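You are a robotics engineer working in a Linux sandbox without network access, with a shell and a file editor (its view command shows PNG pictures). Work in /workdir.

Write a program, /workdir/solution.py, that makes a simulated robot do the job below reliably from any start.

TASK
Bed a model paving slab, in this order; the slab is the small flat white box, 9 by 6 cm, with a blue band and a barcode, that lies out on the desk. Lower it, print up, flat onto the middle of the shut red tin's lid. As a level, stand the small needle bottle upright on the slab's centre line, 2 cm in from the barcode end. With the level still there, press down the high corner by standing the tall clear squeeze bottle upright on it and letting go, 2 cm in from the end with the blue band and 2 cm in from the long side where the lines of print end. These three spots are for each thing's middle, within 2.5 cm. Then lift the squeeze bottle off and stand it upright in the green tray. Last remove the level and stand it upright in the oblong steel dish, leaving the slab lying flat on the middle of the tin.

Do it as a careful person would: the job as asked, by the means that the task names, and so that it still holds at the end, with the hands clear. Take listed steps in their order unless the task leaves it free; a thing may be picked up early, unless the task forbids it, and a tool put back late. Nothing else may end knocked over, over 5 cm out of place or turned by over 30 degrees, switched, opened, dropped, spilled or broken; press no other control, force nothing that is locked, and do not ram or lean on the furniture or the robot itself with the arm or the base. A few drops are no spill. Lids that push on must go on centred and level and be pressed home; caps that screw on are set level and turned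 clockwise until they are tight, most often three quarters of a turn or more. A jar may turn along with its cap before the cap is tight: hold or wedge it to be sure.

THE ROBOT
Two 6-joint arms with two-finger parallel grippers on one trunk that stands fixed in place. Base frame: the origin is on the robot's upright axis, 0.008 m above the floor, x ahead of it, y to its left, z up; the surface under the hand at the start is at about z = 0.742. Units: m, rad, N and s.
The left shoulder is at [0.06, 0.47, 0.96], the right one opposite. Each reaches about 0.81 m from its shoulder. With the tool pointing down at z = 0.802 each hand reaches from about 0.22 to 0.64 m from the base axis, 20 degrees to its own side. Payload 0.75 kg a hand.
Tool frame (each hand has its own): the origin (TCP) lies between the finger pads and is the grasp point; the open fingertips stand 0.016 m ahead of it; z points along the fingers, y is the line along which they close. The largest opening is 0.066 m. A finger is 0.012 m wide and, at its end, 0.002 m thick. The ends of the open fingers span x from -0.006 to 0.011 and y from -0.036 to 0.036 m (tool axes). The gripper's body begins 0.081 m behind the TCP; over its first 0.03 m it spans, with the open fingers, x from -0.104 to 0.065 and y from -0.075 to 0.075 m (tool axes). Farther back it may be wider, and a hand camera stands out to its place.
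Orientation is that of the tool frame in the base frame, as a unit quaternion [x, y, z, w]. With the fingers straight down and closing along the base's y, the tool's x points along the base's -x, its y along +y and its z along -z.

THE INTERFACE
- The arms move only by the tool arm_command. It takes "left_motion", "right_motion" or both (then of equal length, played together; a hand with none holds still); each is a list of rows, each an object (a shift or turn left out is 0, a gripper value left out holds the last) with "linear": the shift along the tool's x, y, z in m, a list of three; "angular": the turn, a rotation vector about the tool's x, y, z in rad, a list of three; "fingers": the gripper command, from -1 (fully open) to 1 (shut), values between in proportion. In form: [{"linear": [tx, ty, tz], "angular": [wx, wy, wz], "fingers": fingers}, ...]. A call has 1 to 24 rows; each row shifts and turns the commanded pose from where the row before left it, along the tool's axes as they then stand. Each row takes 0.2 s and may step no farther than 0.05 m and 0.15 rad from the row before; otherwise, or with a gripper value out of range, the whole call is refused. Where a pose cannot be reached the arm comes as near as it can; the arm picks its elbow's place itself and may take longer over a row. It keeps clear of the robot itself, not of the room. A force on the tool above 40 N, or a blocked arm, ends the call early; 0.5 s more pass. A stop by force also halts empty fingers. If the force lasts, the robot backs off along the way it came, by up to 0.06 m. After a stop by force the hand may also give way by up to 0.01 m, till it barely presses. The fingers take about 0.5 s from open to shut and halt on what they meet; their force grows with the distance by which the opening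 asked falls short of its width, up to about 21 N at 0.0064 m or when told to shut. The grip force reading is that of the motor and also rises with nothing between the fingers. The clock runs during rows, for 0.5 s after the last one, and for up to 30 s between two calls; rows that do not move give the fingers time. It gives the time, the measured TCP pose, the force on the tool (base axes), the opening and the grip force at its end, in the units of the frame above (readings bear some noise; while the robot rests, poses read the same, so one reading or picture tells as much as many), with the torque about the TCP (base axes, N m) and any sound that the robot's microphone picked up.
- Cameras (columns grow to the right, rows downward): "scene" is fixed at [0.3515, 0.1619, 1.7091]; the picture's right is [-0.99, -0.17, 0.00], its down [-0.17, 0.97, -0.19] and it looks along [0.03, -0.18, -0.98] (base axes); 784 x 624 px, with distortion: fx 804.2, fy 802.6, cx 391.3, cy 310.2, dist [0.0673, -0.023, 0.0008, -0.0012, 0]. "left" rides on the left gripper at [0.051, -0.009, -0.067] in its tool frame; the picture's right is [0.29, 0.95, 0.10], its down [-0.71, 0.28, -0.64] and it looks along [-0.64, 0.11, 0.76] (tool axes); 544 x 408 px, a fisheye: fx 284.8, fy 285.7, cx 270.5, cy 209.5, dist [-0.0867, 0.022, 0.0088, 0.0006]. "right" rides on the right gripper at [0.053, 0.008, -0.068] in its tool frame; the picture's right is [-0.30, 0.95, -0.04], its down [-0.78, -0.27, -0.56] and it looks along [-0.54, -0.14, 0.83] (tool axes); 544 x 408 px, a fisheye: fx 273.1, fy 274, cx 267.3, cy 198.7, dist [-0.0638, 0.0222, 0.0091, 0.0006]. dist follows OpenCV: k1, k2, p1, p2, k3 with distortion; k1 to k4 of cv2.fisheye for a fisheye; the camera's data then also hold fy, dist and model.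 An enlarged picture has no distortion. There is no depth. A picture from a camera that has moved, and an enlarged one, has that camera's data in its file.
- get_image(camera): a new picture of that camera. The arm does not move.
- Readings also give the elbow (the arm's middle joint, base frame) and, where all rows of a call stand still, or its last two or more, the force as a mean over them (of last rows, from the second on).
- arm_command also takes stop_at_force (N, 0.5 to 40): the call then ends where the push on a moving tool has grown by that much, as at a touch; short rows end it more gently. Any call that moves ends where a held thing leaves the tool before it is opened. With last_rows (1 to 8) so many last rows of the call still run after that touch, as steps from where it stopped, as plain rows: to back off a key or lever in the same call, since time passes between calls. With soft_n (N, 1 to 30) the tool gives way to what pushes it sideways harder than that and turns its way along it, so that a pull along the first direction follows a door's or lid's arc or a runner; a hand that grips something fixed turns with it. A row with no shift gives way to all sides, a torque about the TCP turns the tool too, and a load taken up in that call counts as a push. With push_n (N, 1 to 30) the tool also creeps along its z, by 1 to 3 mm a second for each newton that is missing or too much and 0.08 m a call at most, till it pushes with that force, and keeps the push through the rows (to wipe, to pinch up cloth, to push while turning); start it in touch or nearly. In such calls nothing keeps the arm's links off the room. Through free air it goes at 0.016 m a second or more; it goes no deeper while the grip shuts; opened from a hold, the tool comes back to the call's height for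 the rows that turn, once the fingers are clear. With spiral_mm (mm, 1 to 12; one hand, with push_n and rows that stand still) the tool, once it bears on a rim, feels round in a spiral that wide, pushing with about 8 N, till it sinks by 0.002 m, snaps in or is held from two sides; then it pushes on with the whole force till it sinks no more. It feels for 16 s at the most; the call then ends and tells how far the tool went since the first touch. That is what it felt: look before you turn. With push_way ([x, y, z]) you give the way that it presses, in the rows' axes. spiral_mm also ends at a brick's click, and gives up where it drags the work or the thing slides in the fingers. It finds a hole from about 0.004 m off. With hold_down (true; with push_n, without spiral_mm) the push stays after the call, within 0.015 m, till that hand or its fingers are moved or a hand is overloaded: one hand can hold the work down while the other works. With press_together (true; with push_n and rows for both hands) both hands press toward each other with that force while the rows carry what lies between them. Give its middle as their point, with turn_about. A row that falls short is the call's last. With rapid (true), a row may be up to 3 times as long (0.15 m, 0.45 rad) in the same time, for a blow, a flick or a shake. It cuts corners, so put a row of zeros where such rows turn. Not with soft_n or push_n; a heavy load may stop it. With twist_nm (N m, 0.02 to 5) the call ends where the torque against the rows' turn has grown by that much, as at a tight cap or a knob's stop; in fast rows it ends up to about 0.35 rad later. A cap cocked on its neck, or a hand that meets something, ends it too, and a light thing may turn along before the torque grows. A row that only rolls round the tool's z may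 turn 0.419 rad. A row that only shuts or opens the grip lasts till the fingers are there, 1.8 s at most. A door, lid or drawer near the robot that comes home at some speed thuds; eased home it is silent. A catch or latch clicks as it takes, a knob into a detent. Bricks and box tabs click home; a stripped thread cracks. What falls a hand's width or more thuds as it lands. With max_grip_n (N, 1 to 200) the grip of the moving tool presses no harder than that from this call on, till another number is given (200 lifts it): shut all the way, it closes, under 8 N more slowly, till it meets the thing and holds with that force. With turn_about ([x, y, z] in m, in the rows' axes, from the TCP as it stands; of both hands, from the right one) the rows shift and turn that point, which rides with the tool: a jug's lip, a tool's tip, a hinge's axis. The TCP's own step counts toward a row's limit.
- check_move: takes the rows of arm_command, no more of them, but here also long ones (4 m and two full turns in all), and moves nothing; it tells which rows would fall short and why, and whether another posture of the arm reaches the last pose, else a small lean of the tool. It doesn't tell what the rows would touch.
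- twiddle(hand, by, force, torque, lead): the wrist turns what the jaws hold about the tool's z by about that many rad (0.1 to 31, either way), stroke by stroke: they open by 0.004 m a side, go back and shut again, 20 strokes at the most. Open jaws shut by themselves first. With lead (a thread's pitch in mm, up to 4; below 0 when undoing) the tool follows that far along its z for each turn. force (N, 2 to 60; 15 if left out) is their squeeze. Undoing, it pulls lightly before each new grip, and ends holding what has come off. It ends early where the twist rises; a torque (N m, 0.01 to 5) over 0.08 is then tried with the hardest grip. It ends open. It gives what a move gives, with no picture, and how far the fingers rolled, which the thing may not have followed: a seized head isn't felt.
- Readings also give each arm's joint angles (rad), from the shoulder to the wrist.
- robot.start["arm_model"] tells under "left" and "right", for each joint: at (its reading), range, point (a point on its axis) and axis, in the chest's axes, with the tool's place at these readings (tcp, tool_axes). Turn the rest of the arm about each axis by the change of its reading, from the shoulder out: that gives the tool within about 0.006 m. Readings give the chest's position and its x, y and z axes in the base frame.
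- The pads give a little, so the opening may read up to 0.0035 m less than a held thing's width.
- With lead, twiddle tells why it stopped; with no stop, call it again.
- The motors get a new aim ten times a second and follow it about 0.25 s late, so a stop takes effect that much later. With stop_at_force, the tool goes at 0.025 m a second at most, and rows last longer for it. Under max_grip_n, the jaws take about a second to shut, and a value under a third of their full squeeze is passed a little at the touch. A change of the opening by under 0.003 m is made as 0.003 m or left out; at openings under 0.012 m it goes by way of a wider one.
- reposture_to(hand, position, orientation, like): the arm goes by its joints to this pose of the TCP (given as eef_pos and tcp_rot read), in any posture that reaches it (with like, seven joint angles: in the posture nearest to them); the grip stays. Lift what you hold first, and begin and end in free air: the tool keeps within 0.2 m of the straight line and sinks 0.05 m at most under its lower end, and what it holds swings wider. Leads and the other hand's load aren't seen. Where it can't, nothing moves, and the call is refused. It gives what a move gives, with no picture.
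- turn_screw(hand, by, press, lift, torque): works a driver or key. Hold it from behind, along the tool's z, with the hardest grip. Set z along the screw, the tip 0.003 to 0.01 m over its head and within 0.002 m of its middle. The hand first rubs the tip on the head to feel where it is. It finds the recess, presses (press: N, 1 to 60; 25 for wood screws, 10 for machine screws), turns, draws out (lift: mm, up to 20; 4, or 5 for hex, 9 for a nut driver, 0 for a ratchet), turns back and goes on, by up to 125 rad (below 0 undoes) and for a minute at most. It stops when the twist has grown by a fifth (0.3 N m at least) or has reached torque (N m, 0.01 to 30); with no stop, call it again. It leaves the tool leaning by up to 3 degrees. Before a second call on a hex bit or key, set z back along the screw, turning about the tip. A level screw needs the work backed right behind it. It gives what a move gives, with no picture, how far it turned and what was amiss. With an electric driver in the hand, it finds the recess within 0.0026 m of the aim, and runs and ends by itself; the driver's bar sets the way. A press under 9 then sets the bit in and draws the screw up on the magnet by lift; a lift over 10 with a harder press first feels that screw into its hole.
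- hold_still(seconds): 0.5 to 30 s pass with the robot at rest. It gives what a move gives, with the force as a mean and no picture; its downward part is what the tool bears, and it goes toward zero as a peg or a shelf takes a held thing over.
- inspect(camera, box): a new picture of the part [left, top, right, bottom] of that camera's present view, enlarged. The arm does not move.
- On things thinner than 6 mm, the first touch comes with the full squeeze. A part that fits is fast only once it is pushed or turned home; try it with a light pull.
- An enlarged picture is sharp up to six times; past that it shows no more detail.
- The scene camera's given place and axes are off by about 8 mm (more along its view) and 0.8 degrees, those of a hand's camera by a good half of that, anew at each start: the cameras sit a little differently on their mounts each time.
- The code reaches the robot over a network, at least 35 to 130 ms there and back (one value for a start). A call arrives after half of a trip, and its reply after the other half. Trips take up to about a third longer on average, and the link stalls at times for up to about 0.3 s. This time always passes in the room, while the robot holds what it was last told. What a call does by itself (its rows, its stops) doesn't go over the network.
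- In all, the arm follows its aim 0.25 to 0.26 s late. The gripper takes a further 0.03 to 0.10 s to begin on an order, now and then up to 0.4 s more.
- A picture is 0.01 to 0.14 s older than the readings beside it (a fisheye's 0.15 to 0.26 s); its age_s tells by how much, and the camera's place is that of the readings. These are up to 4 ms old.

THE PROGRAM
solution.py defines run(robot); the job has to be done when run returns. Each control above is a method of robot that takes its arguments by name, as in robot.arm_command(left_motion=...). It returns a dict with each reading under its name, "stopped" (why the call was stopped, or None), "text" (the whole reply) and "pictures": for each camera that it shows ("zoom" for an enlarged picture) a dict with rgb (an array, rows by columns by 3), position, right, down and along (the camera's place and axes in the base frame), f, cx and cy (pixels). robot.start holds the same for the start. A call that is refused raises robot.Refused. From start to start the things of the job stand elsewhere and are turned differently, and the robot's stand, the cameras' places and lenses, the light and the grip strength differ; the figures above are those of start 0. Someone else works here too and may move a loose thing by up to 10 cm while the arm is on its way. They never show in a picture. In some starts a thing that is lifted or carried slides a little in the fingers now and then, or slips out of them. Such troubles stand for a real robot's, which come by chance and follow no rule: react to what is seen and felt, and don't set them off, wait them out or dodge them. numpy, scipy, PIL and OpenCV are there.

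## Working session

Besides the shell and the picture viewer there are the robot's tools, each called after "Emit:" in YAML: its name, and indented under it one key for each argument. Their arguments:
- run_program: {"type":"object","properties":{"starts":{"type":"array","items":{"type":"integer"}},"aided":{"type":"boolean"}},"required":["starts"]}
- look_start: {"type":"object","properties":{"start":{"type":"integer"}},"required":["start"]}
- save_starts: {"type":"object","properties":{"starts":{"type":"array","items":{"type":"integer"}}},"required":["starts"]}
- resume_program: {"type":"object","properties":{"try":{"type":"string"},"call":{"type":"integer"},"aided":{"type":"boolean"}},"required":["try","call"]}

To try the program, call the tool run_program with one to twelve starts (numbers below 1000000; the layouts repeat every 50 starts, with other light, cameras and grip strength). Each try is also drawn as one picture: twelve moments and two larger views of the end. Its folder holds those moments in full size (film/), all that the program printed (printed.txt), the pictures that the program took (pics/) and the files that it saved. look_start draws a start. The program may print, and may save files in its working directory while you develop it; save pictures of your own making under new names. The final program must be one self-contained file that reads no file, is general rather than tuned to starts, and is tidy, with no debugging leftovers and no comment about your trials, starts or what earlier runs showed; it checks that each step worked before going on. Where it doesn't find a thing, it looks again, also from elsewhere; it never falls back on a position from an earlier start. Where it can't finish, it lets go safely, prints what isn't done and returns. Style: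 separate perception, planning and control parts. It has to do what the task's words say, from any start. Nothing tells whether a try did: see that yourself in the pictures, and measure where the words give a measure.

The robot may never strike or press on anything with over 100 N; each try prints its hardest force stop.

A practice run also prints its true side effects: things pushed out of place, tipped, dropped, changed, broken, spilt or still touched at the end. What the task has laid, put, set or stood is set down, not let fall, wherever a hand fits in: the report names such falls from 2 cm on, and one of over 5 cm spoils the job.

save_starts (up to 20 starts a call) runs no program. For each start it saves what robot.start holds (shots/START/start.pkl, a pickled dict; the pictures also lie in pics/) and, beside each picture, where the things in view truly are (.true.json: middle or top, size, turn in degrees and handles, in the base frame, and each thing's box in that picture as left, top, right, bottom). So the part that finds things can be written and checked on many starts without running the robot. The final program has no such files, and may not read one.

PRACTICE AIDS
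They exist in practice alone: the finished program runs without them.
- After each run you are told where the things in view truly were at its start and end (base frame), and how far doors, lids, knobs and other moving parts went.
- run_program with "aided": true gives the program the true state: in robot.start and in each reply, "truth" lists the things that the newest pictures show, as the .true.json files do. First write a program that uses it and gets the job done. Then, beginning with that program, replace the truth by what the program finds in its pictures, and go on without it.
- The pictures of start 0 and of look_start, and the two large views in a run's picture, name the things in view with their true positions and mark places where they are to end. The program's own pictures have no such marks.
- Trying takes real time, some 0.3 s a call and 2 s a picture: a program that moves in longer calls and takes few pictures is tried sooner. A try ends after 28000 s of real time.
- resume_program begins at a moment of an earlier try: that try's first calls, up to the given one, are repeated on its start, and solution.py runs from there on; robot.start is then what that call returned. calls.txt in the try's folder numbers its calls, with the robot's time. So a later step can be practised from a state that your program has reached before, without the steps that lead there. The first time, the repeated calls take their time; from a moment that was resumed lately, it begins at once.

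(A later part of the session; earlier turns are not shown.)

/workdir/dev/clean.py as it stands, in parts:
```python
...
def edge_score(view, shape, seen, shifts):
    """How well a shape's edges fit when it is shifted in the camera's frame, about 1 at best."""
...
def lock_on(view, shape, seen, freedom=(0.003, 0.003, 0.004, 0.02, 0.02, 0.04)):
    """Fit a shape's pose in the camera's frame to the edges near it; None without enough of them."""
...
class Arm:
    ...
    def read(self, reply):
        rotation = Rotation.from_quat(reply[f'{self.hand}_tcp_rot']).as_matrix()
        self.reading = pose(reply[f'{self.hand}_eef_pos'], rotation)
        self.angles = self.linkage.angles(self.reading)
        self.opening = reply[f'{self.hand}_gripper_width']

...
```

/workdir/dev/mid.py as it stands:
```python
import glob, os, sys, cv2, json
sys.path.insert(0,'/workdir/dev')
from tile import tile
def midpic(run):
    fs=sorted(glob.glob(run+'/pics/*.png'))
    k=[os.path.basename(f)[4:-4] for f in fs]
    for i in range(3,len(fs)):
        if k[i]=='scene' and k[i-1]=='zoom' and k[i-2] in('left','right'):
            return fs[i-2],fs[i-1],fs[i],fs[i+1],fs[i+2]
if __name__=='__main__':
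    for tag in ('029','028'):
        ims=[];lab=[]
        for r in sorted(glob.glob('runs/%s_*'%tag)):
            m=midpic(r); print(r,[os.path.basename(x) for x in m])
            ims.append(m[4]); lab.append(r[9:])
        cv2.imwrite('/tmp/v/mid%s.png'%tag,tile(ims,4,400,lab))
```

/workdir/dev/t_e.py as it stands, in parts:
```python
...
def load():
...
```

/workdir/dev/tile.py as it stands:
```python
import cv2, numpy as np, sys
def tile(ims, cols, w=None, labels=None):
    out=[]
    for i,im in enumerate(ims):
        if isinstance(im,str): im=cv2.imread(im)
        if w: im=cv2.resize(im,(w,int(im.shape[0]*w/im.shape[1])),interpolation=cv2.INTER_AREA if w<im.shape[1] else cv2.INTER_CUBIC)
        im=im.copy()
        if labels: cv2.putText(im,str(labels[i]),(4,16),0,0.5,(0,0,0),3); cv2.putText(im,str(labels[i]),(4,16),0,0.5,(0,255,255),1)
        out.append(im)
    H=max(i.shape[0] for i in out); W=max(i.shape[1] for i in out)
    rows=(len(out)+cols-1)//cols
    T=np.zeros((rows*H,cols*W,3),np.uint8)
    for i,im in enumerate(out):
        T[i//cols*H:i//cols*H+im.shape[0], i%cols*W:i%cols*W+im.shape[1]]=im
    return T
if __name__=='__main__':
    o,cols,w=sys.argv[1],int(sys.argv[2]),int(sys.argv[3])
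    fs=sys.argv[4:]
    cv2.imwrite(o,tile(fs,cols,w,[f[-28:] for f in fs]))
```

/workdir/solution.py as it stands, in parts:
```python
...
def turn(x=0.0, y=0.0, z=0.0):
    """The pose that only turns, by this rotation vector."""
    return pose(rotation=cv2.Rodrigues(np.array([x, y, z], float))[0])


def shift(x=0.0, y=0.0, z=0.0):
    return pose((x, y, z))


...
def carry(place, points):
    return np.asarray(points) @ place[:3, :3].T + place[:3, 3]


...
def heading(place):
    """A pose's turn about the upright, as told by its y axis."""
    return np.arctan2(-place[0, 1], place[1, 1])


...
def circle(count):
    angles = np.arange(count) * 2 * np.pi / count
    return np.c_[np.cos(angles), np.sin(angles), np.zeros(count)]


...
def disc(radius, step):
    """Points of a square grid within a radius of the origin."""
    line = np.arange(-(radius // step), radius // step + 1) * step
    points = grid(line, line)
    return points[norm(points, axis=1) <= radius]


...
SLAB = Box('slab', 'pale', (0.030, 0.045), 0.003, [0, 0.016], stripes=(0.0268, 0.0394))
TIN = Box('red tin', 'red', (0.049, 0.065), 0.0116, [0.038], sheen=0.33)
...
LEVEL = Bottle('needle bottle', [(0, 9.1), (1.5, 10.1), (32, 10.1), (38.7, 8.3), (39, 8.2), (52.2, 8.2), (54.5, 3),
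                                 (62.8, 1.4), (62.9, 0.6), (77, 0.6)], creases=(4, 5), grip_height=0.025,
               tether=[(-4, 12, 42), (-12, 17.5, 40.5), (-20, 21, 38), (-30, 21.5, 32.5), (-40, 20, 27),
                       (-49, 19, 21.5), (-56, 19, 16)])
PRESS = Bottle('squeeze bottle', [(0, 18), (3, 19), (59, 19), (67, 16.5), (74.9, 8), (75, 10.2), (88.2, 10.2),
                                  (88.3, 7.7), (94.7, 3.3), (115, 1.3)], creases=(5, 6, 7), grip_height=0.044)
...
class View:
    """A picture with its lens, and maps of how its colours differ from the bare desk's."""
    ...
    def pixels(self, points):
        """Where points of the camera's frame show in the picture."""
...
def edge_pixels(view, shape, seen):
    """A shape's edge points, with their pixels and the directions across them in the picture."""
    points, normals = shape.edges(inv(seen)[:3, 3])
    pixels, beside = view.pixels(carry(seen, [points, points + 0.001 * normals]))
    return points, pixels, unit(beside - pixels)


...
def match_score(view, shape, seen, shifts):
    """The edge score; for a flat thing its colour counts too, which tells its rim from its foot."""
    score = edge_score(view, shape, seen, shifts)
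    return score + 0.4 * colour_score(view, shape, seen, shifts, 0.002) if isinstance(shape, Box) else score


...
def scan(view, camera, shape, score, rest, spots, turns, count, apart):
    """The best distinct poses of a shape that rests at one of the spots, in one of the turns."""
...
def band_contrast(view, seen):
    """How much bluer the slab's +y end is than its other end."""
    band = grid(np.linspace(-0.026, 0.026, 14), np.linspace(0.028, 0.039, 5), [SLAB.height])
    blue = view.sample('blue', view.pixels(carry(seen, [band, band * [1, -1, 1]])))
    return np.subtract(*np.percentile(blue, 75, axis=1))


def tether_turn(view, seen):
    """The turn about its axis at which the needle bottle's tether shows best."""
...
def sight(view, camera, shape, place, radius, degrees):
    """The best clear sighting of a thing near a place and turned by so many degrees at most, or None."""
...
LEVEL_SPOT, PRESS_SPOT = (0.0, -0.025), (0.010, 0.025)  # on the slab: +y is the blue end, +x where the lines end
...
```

View /tmp/v/029_start44.png

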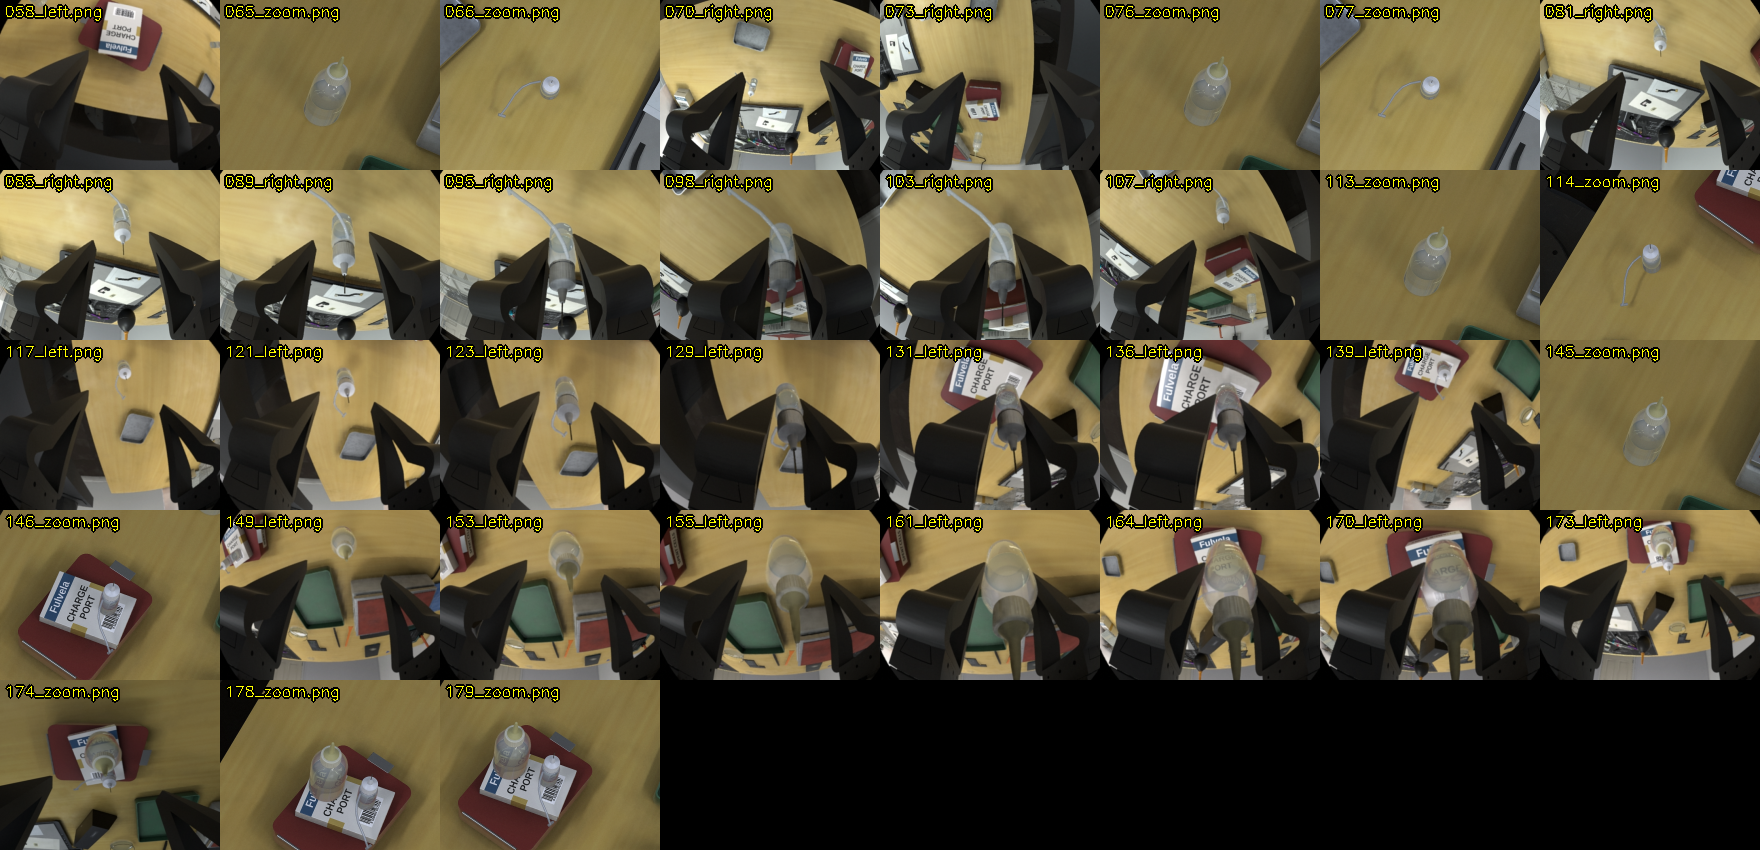

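View /tmp/v/029_start45.png

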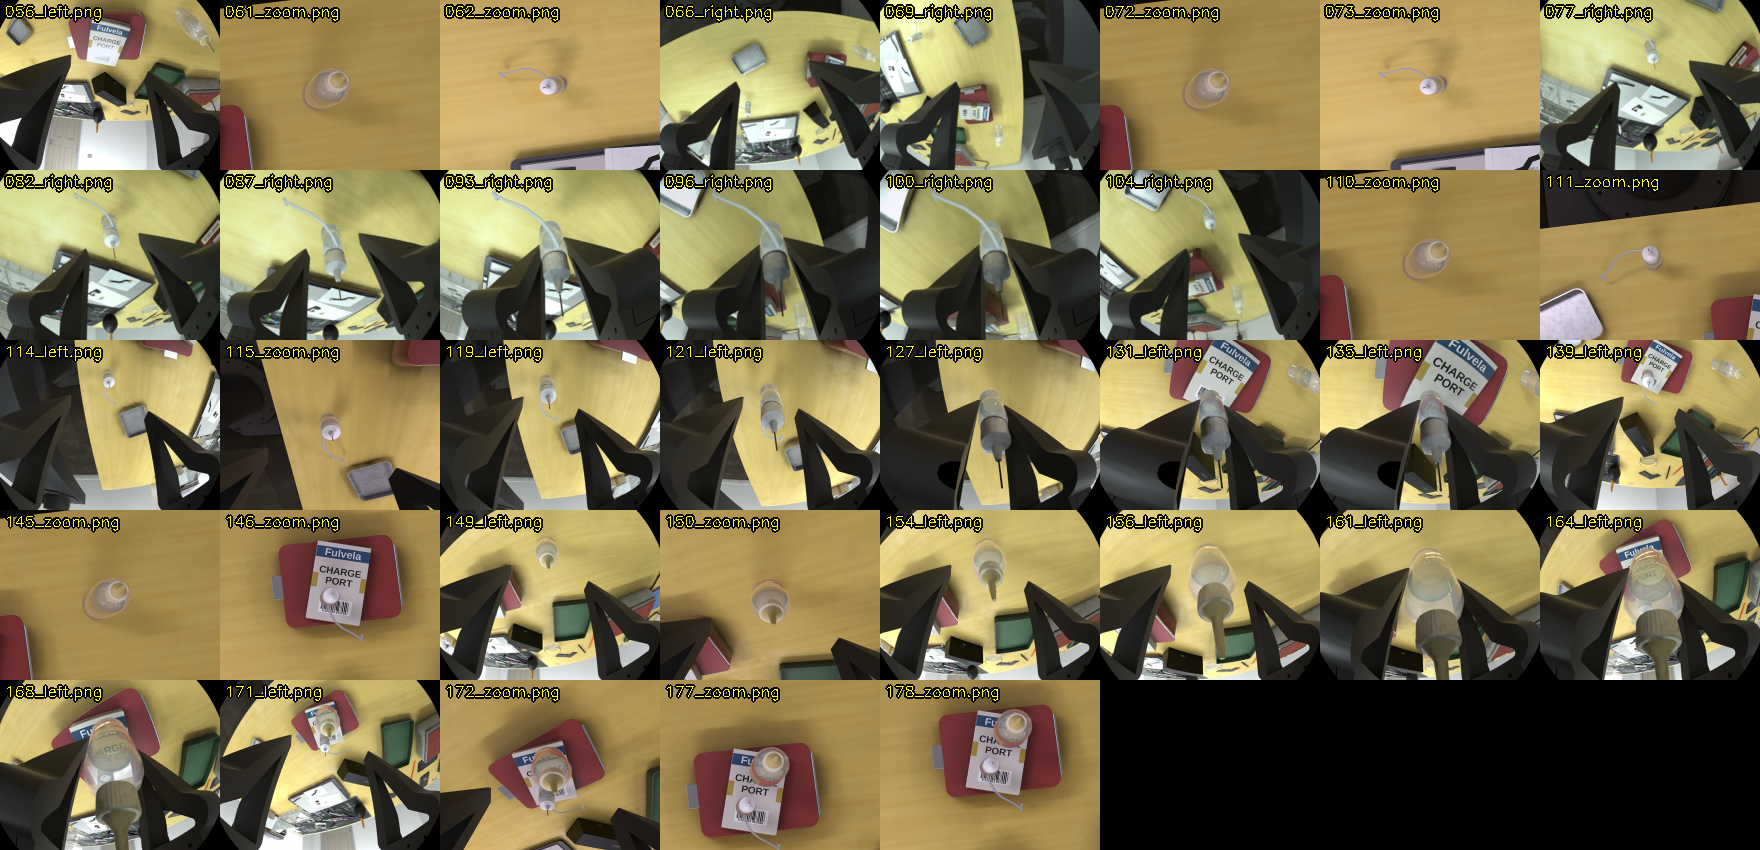

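View /tmp/v/029_start47.png

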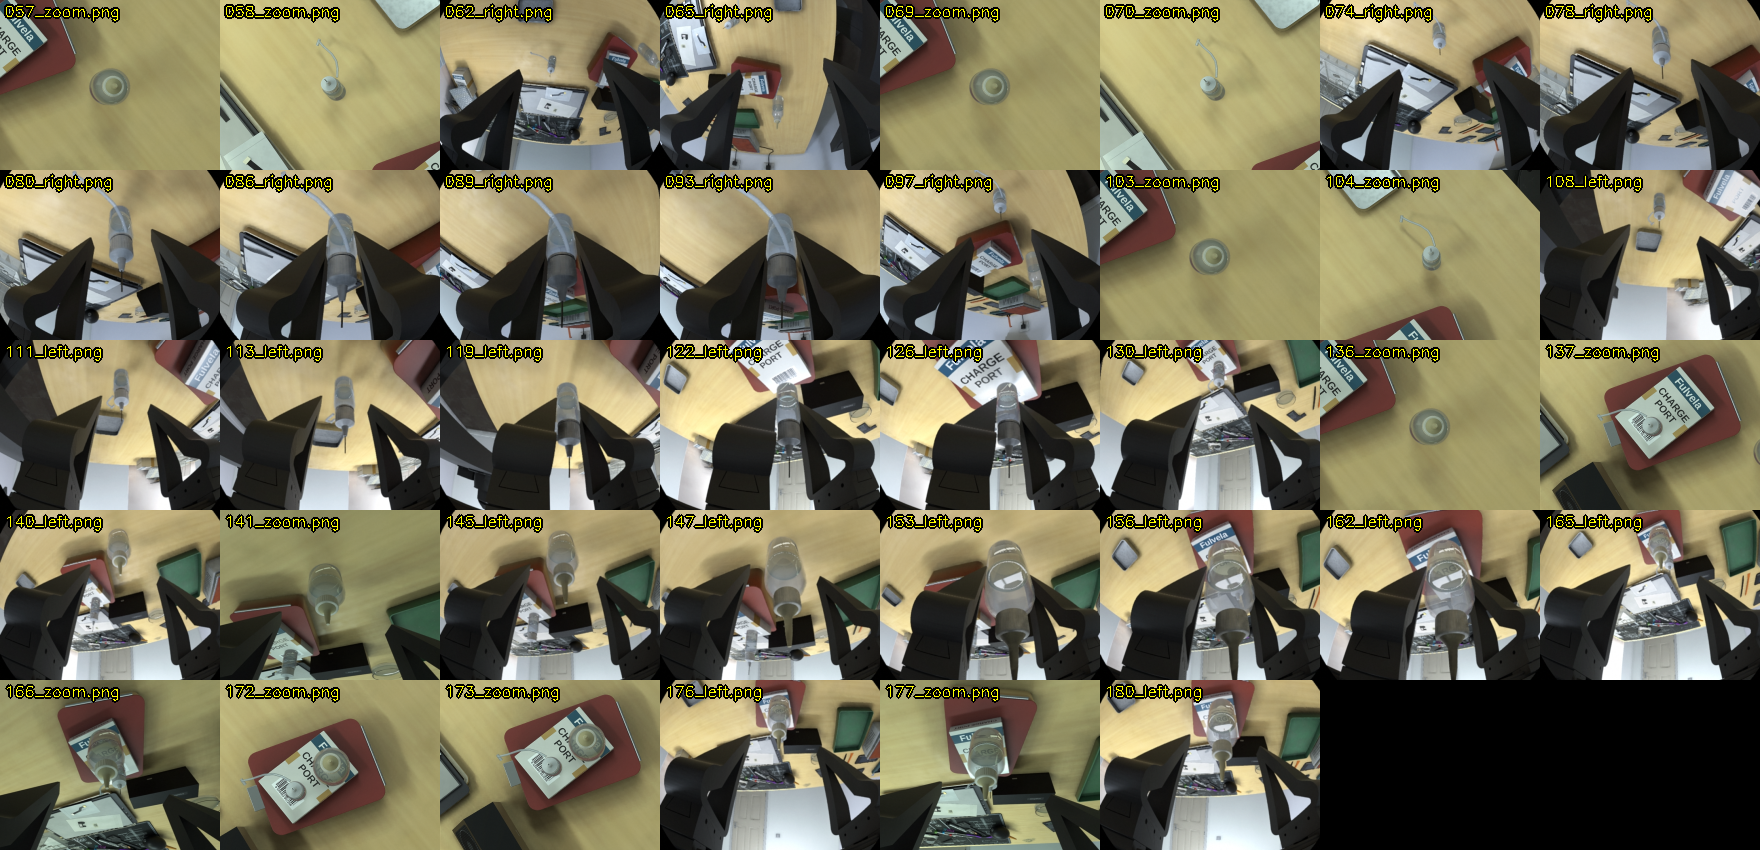

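```bash
cd /workdir && sed -n 225,240p solution.py; sed -n 338,366p solution.py; sed -n 415,448p solution.py; sed -n 489,585p solution.py; sed -n 1420,1482p solution.py
```

```text
SLAB = Box('slab', 'pale', (0.030, 0.045), 0.003, [0, 0.016], stripes=(0.0268, 0.0394))
TIN = Box('red tin', 'red', (0.049, 0.065), 0.0116, [0.038], sheen=0.33)
DISH = Box('steel dish', 'pale', (0.0396, 0.0296), 0.0105, [0.012], floor=0.001)
TRAY = Box('green tray', 'green', (0.0596, 0.0896), 0.009, [0.020], floor=0.0015, sheen=0.33)
LEVEL = Bottle('needle bottle', [(0, 9.1), (1.5, 10.1), (32, 10.1), (38.7, 8.3), (39, 8.2), (52.2, 8.2), (54.5, 3),
                                 (62.8, 1.4), (62.9, 0.6), (77, 0.6)], creases=(4, 5), grip_height=0.025,
               tether=[(-4, 12, 42), (-12, 17.5, 40.5), (-20, 21, 38), (-30, 21.5, 32.5), (-40, 20, 27),
                       (-49, 19, 21.5), (-56, 19, 16)])
PRESS = Bottle('squeeze bottle', [(0, 18), (3, 19), (59, 19), (67, 16.5), (74.9, 8), (75, 10.2), (88.2, 10.2),
                                  (88.3, 7.7), (94.7, 3.3), (115, 1.3)], creases=(5, 6, 7), grip_height=0.044)
THINGS = (TIN, TRAY, SLAB, DISH, PRESS, LEVEL)

FULL_OPENING = 0.066
FINGERTIPS = np.array([0.0035, 0.0, 0.016])  # midway between the fingers' ends, in the tool frame


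class View:
    """A picture with its lens, and maps of how its colours differ from the bare desk's."""

    def __init__(self, picture, eye, reading=None, shrink=1):
        self.eye, self.reading = eye, reading
        axes = np.c_[picture['right'], picture['down'], picture['along']]
        self.told = pose(picture['position'], Rotation.from_matrix(axes).as_matrix())
        self.fisheye, self.distortion = picture.get('model') == 'fisheye', picture.get('dist')
        self.focal = np.array([picture['f'], picture.get('fy', picture['f'])]) / shrink
        self.centre = (np.array([picture['cx'], picture['cy']]) + 0.5) / shrink - 0.5
        rgb = cv2.resize(np.float32(picture['rgb']), None, fx=1 / shrink, fy=1 / shrink,
                         interpolation=cv2.INTER_AREA)
        self.size = np.array(rgb.shape[1::-1])
        tones = np.log(cv2.GaussianBlur(rgb, (0, 0), 0.7) + 8)
        red, green, blue = tones.transpose(2, 0, 1)
        light = (red + green + blue) / 3
        cool = blue - (red + green) / 2
        warm = red - green + cool / 4
        desk = np.abs(warm) <= max(0.22, np.percentile(np.abs(warm), 5))
        desk &= light >= np.percentile(light[desk], 80) - 0.7
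        desk &= cool <= np.percentile(cool[desk], 5) + 0.22
        light, cool, warm = (value - np.median(value[desk]) for value in (light, cool, warm))
        self.maps = {'rgb': rgb, 'dark': -light, 'red': warm / 0.6, 'green': -warm / 0.4,
                     'pale': cool / 0.45 - np.abs(warm) / 0.35, 'blue': blue - red,
                     'edges': edge_directions(tones), 'hidden': np.zeros_like(light)}
        if self.fisheye:
            field = np.zeros_like(light)
            cv2.fillConvexPoly(field, np.int32(self.pixels(circle(36) + 0.55 * UP)), 1.0)
            self.maps['hidden'] = 1 - field
class Sighting:
    """The edges that were found along a shape's outline in one view."""

    def __init__(self, view, shape, seen, points, pixels, normals, visible, support):
        self.view, self.shape = view, shape
        self.seen = seen  # the shape's pose in the camera's frame
        self.points, self.pixels, self.normals = points, pixels, normals
        self.visible = visible  # the share of the outline that is in view
        self.support = support  # the share of that which shows an edge
        self.weights = inv(np.linalg.cholesky(self.noise()))

    @property
    def strength(self):
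        return self.visible * self.support

    @property
    def clear(self):
        return self.visible > 0.6 and self.support > 1.22 * self.shape.sure

    def offsets(self, seen, points):
        return np.sum((self.view.pixels(carry(seen, points)) - self.pixels) * self.normals, axis=-1)

    def noise(self):
        """The edges' covariance: they err singly, in runs, side by side, and with the shape's size and tilt."""
        index, middle = np.arange(len(self.points)), self.points.mean(axis=0)
        warps = np.array([1.012 * np.eye(3), turn(x=0.012)[:3, :3], turn(y=0.012)[:3, :3]])
        flaws = self.offsets(self.seen, middle + (self.points - middle) @ warps) - self.offsets(self.seen, self.points)
        per_side = 0.4 + self.shape.blur * resolution(self.view, self.seen)
        return (0.2 * np.eye(len(index)) + 0.4 * np.exp(-np.abs(index - index[:, None]) / 8) + 0.16
                + per_side ** 2 * np.exp(4 * (self.normals @ self.normals.T - 1)) + flaws.T @ flaws)

    def misfit(self, seen):
        """How far the edges lie off the outline at a pose, in standard deviations."""
        return self.weights @ self.offsets(seen, self.points)
def search_score(view, shape, seen, shifts):
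    """The colour score; for a clear bottle, whose colour is faint, its edges count too."""
    score = colour_score(view, shape, seen, shifts)
    return score + edge_score(view, shape, seen, shifts) if isinstance(shape, Bottle) else score


def scan(view, camera, shape, score, rest, spots, turns, count, apart):
    """The best distinct poses of a shape that rests at one of the spots, in one of the turns."""
    if not len(spots):
        return []
    to_camera = inv(camera)
    tile = 0.15 * norm(camera[:3, 3] - [*spots.mean(axis=0), rest[2, 3]])
    _, groups = np.unique(np.round((spots - spots.mean(axis=0)) / tile), axis=0, return_inverse=True)
    found = []
    for group in np.unique(groups):
        near = spots[groups.ravel() == group]
        middle = near.mean(axis=0)
        for angle in turns:
            seen = to_camera @ shift(*middle) @ turn(z=angle) @ rest
            scores = score(view, shape, seen, (near - middle) @ to_camera[:3, :2].T)
            found.append((scores.max(), shift(*near[scores.argmax()]) @ turn(z=angle) @ rest))
    best = []
    for value, place in sorted(found, key=lambda item: -item[0]):
        if value > 0.4 and len(best) < count and all(norm((place - other)[:2, 3]) > apart for other in best):
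            best.append(place)
    return best


def lock_on(view, shape, seen, freedom=(0.003, 0.003, 0.004, 0.02, 0.02, 0.04)):
    """Fit a shape's pose in the camera's frame to the edges near it; None without enough of them."""
    draws = np.random.default_rng(0).standard_normal((1000, 6))
    middle, spread, pivot = np.zeros(6), np.eye(6), pose(edge_pixels(view, shape, seen)[0].mean(axis=0))

    def moved(change):
        return seen @ pivot @ nudge(change * freedom) @ inv(pivot)

    for _ in range(3):  # the best of many guessed poses set the middle and the spread of the next ones
        start = middle
        points, pixels, normals = edge_pixels(view, shape, moved(start))
        slopes = [(view.pixels(carry(moved(start + 0.01 * step), points)) - pixels) / 0.01 for step in np.eye(6)]
        for _ in range(3):
            guesses = middle + draws @ np.linalg.cholesky(spread).T
            scores = agreement(view, pixels + np.tensordot(guesses - start, slopes, 1), normals).mean(axis=1)
            best = guesses[np.argsort(0.004 * np.sum(guesses ** 2, axis=1) - scores)[:30]]
            middle, spread = best.mean(axis=0), 1.3 * np.cov(best.T) + 1e-4 * np.eye(6)
    points, pixels, normals = edge_pixels(view, shape, moved(best[0]))
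    offsets = np.linspace(-2, 2, 17)
    across = agreement(view, pixels + offsets[:, None, None] * normals, normals)
    peaks, shown = offsets[np.argmax(across - 0.02 * offsets[:, None] ** 2, axis=0)], view.shows(pixels)
    good = shown & (np.abs(peaks) < 1.4) & (across.max(axis=0) > 0.35)
    if good.sum() < 15:
        return None
    return Sighting(view, shape, moved(best[0]), points[good], (pixels + peaks[:, None] * normals)[good],
                    normals[good], shown.mean(), good.sum() / shown.sum())


def band_contrast(view, seen):
    """How much bluer the slab's +y end is than its other end."""
    band = grid(np.linspace(-0.026, 0.026, 14), np.linspace(0.028, 0.039, 5), [SLAB.height])
    blue = view.sample('blue', view.pixels(carry(seen, [band, band * [1, -1, 1]])))
    return np.subtract(*np.percentile(blue, 75, axis=1))


def tether_turn(view, seen):
    """The turn about its axis at which the needle bottle's tether shows best."""
    knots = LEVEL.tether[1:]
    knots = np.linspace(knots[:-1], knots[1:], 4, endpoint=False).transpose(1, 0, 2).reshape(-1, 3)
    angles, scores = np.radians(np.arange(360)), []
    for angle in angles:
        points = carry(seen @ turn(z=angle), knots)
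        aside = unit(np.cross(points, np.gradient(points, axis=0)))
        pixels = view.pixels(points + np.array([0, -0.0035, 0.0035, -0.0011, 0.0011])[:, None, None] * aside)
        on, *off = view.sample('pale', pixels[:3])
        scores.append(np.clip((on - np.max(off, axis=0)) / 0.3, -0.2, 0.5).mean()
                      + agreement(view, pixels[3:], unit(pixels[4] - pixels[3])).min(axis=0).mean())
    return angles[np.argmax(scores)]


def resolution(view, seen):
    """Pixels to the metre at a pose in the camera's frame."""
    return view.focal[0] / norm(seen[:3, 3])


def sight(view, camera, shape, place, radius, degrees):
    """The best clear sighting of a thing near a place and turned by so many degrees at most, or None."""
    spots = place[:2, 3] + disc(radius, np.clip(1.8 / resolution(view, inv(camera) @ place), 0.0007, 0.002))
    found = [lock_on(view, shape, inv(camera) @ each)
             for each in scan(view, camera, shape, match_score, shift(*-place[:2, 3]) @ place, spots,
                              np.radians(np.arange(-degrees, degrees + 1, 2)), 2, 0.003)]
    found = [each for each in found if each and each.strength > 0.22 and each.support > shape.sure]
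    return max(found, key=lambda each: match_score(view, shape, each.seen, [(0, 0, 0)])[0], default=None)


def strongest(sightings):
    return max(filter(None, sightings), key=lambda each: each.strength, default=None)


# The job
# =============================================================================

LEVEL_SPOT, PRESS_SPOT = (0.0, -0.025), (0.010, 0.025)  # on the slab: +y is the blue end, +x where the lines end

Step = namedtuple('Step', 'thing support spot leeway')
STEPS = (Step(SLAB, TIN, (0, 0), 0), Step(LEVEL, SLAB, LEVEL_SPOT, 0), Step(PRESS, SLAB, PRESS_SPOT, 0),
         Step(PRESS, TRAY, (0, 0), 0.03), Step(LEVEL, DISH, (0, 0), 0))
TOLERANCE = 0.021
ROUNDS, REPEATS = 35, 4  # the job is given up after so many looks, or when one trouble has come so often
SETBACKS = (Trouble, ValueError, cv2.error)  # a fit that breaks down on an odd picture counts as a trouble too


def aside(thing):
    """The step that sets a thing down anywhere on the bare desk."""
    return Step(thing, None, None, None)


class Job:
    """Takes the steps in their order, and looks after each whether it holds."""

    def __init__(self, robot):
        chest = np.array(robot.start['chest position'])
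        self.world = World({hand: Linkage(robot.start['arm_model'][hand], chest) for hand in ('left', 'right')})
        self.arms = {hand: Arm(robot, hand, self.world) for hand in self.world.linkages}
        self.eyes = Eyes(robot, self.world, self.arms)
        self.left, self.pressed, self.shunned, self.regrips = list(STEPS), False, [], 0
        self.taken_from = None  # where the thing that was gripped last stood

    def planner(self):
        return Planner(self.world, self.arms, self.shunned)

    def target(self, step):
        return self.world.place(step.support) @ shift(*step.spot, step.support.floor)

    def places_for(self, step, start, hand):
        """The places that do for a step, each with its cost."""
        if step.support is None:
            return self.planner().free_places(step.thing, start, [hand])
        offsets = grid([-0.5, 0, 0.5], [-1, 0, 1]) if step.leeway else np.zeros((1, 2))
        return [(norm(offset), self.target(step) @ shift(*step.leeway * offset)) for offset in offsets]

    def holds(self, step):
        place = self.world.place(step.thing)
        foot, middle = carry(place, [np.zeros(3), step.thing.middle]) - self.target(step)[:3, 3]
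        return stands(place) and abs(foot[2]) < 0.003 and max(norm(foot), norm(middle)) < TOLERANCE + step.leeway

    def stands_on(self, bottle, box):
        return box.beside(carry(inv(self.world.place(box)), self.world.place(bottle)[:3, 3])) < 0

    def steps_left(self):
        """The steps that are still to do; where an earlier one has come undone, it is taken again."""
        bedded, levelled, pressing, press_away = map(self.holds, STEPS[:4])
        self.pressed = bedded and levelled and pressing or self.pressed and (levelled or press_away)
        if self.pressed:
            return [step for step in (*STEPS[3:], STEPS[0]) if not self.holds(step)]
        if bedded and levelled:
            return list(STEPS[2:])
        in_the_way = [aside(bottle) for bottle in ((PRESS,) if bedded else (PRESS, LEVEL))
                      if self.stands_on(bottle, SLAB) or self.stands_on(bottle, TIN)]
        return in_the_way + list(STEPS[int(bedded):])

    def park(self, but=None):
```

```bash
cd /workdir && cat > dev/measure_mid.py <<'E'
import glob, os, sys, json, cv2, numpy as np
sys.dont_write_bytecode=True
sys.path.insert(0,'/workdir'); sys.path.insert(0,'/workdir/dev')
from solution import *
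from tile import tile
from mid import midpic
over={'029_start48':'131_zoom.png','028_start212':'175_zoom.png'}
def one(r):
    name=os.path.basename(r)
    f=r+'/pics/'+over[name] if name in over else midpic(r)[4]
    pic=json.load(open(f[:-4]+'.json')); bgr=cv2.imread(f); pic['rgb']=bgr[...,::-1]
    v=View(pic,'scene',shrink=2); cam=shift(z=-0.742)@v.told
    d=cam[:3,:3]@np.r_[(v.size/2-v.centre)/v.focal,1]; c=cam[:3,3]+d*(0.054-cam[2,3])/d[2]
    def find(shape,z):
        cs=scan(v,cam,shape,match_score,shift(z=z),c[:2]+disc(0.06,0.002),np.radians(np.arange(0,360,3)),5,0.004)
        ss=[sight(v,cam,shape,p,0.004,4) for p in cs]; ss=[s for s in ss if s]
        return max(ss,key=lambda s:match_score(v,shape,s.seen,[(0,0,0)])[0])
    slab=find(SLAB,0.038).seen
    if band_contrast(v,slab)<0: slab=slab@turn(z=np.pi)
    tin=find(TIN,0).seen
    def flat(seen,z,h):
        w=cam@seen; top=carry(w,[0,0,h]); ray=top-cam[:3,3]
        top=cam[:3,3]+ray*(z+h-cam[2,3])/ray[2]
        return shift(*top[:2],z)@turn(z=heading(w))
    S=flat(slab,0.038,0.016); T=flat(tin,0,0.038)
    out=[1000*norm((S-T)[:2,3])]; draw=[(SLAB,S),(TIN,T)]; circles=[]
    for b,spot,h in((LEVEL,LEVEL_SPOT,0.045),(PRESS,PRESS_SPOT,0.07)):
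        goal=S@shift(*spot,0.016)
        s=sight(v,cam,b,goal,0.02,0)
        if s is None: out+= [np.nan,np.nan]; continue
        P=flat(s.seen,0.054,h)
        if b is LEVEL: P=P@turn(z=tether_turn(v,inv(cam)@P))
        out+=[1000*norm((P-goal)[:2,3]),1000*norm((carry(P,b.middle)-goal[:3,3])[:2])]
        draw.append((b,P)); circles.append((goal,P))
    px=lambda pts:np.int32(np.round((v.pixels(carry(inv(cam),pts))+0.5)*2-0.5))
    for shape,P in draw:
        for p in px(carry(P,edge_pixels(v,shape,inv(cam)@P)[0])): cv2.circle(bgr,tuple(map(int,p)),2,(0,255,0),-1)
    for goal,P in circles:
        cv2.polylines(bgr,[px(carry(goal,0.025*circle(60)))],True,(255,255,0),2)
        cv2.drawMarker(bgr,tuple(map(int,px(goal[None,:3,3])[0])),(255,255,0),cv2.MARKER_CROSS,18,2)
        cv2.circle(bgr,tuple(map(int,px(P[None,:3,3])[0])),6,(255,0,255),-1)
    return name,out,bgr
if __name__=='__main__':
    from multiprocessing import Pool
    for tag in('029','028'):
        res=Pool(4).map(one,sorted(glob.glob('runs/%s_*'%tag)))
        for n,o,_ in res: print(n,'slab %.0f | needle axis %.0f middle %.0f | squeeze %.0f'%tuple(o[:4]))
        cv2.imwrite('/tmp/v/meas%s.png'%tag,tile([x[2] for x in res],4,400,[x[0] for x in res]))
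E
OMP_NUM_THREADS=1 python3 dev/measure_mid.py
```

```text
multiprocessing.pool.RemoteTraceback: 
"""
Traceback (most recent call last):
  File "/workdir/dev/measure_mid.py", line 18, in one
    slab=find(SLAB,0.038).seen
         ~~~~^^^^^^^^^^^^
  File "/workdir/dev/measure_mid.py", line 17, in find
    return max(ss,key=lambda s:match_score(v,shape,s.seen,[(0,0,0)])[0])
ValueError: max() iterable argument is empty
"""

The above exception was the direct cause of the following exception:

Traceback (most recent call last):
  File "/workdir/dev/measure_mid.py", line 46, in <module>
    res=Pool(4).map(one,sorted(glob.glob('runs/%s_*'%tag)))
ValueError: max() iterable argument is empty
```

View /tmp/v/meas029.png

```text
The path /tmp/v/meas029.png does not exist. Please provide a valid path.
```

```bash
cd /workdir && python3 - <<'E'
s=open('dev/measure_mid.py').read()
s=s.replace("""        cs=scan(v,cam,shape,match_score,shift(z=z),c[:2]+disc(0.06,0.002),np.radians(np.arange(0,360,3)),5,0.004)
        ss=[sight(v,cam,shape,p,0.004,4) for p in cs]; ss=[s for s in ss if s]""",
"""        cs=scan(v,cam,shape,lambda *a:match_score(*a)+1,shift(z=z),c[:2]+disc(0.06,0.0015),np.radians(np.arange(0,360,3)),8,0.002)
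        ss=[lock_on(v,shape,inv(cam)@p,(0.003,0.003,0.015,0.01,0.01,0.04)) for p in cs]; ss=[s for s in ss if s]""")
s=s.replace("""        s=sight(v,cam,b,goal,0.02,0)
""","""        cs=scan(v,cam,b,lambda *a:edge_score(*a)+1,shift(z=0.054),goal[:2,3]+disc(0.03,0.0007),[0],4,0.003)
        s=max(filter(None,[lock_on(v,b,inv(cam)@p) for p in cs]),key=lambda s:edge_score(v,b,s.seen,[(0,0,0)])[0],default=None)
""")
open('dev/measure_mid.py','w').write(s)
E
OMP_NUM_THREADS=1 python3 dev/measure_mid.py
```

```text
029_start40 slab 4 | needle axis 10 middle 14 | squeeze 2
029_start41 slab 5 | needle axis 7 middle 16 | squeeze 1
029_start42 slab 1 | needle axis 10 middle 14 | squeeze 2
029_start43 slab 1 | needle axis 11 middle 13 | squeeze 1
029_start44 slab 4 | needle axis 9 middle 15 | squeeze 2
029_start45 slab 4 | needle axis 10 middle 14 | squeeze 2
029_start46 slab 4 | needle axis 8 middle 16 | squeeze 2
029_start47 slab 9 | needle axis 7 middle 17 | squeeze 2
029_start48 slab 7 | needle axis 9 middle 14 | squeeze 3
029_start49 slab 1 | needle axis 9 middle 15 | squeeze 1
028_start207 slab 5 | needle axis 7 middle 17 | squeeze 1
028_start208 slab 3 | needle axis 15 middle 9 | squeeze 14
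028_start209 slab 5 | needle axis 8 middle 16 | squeeze 3
028_start210 slab 6 | needle axis 8 middle 15 | squeeze 1
028_start211 slab 1 | needle axis 9 middle 15 | squeeze 0
028_start212 slab 3 | needle axis 10 middle 15 | squeeze 0
028_start213 slab 5 | needle axis 3 middle 26 | squeeze 16
028_start215 slab 1 | needle axis 10 middle 14 | squeeze 2
```

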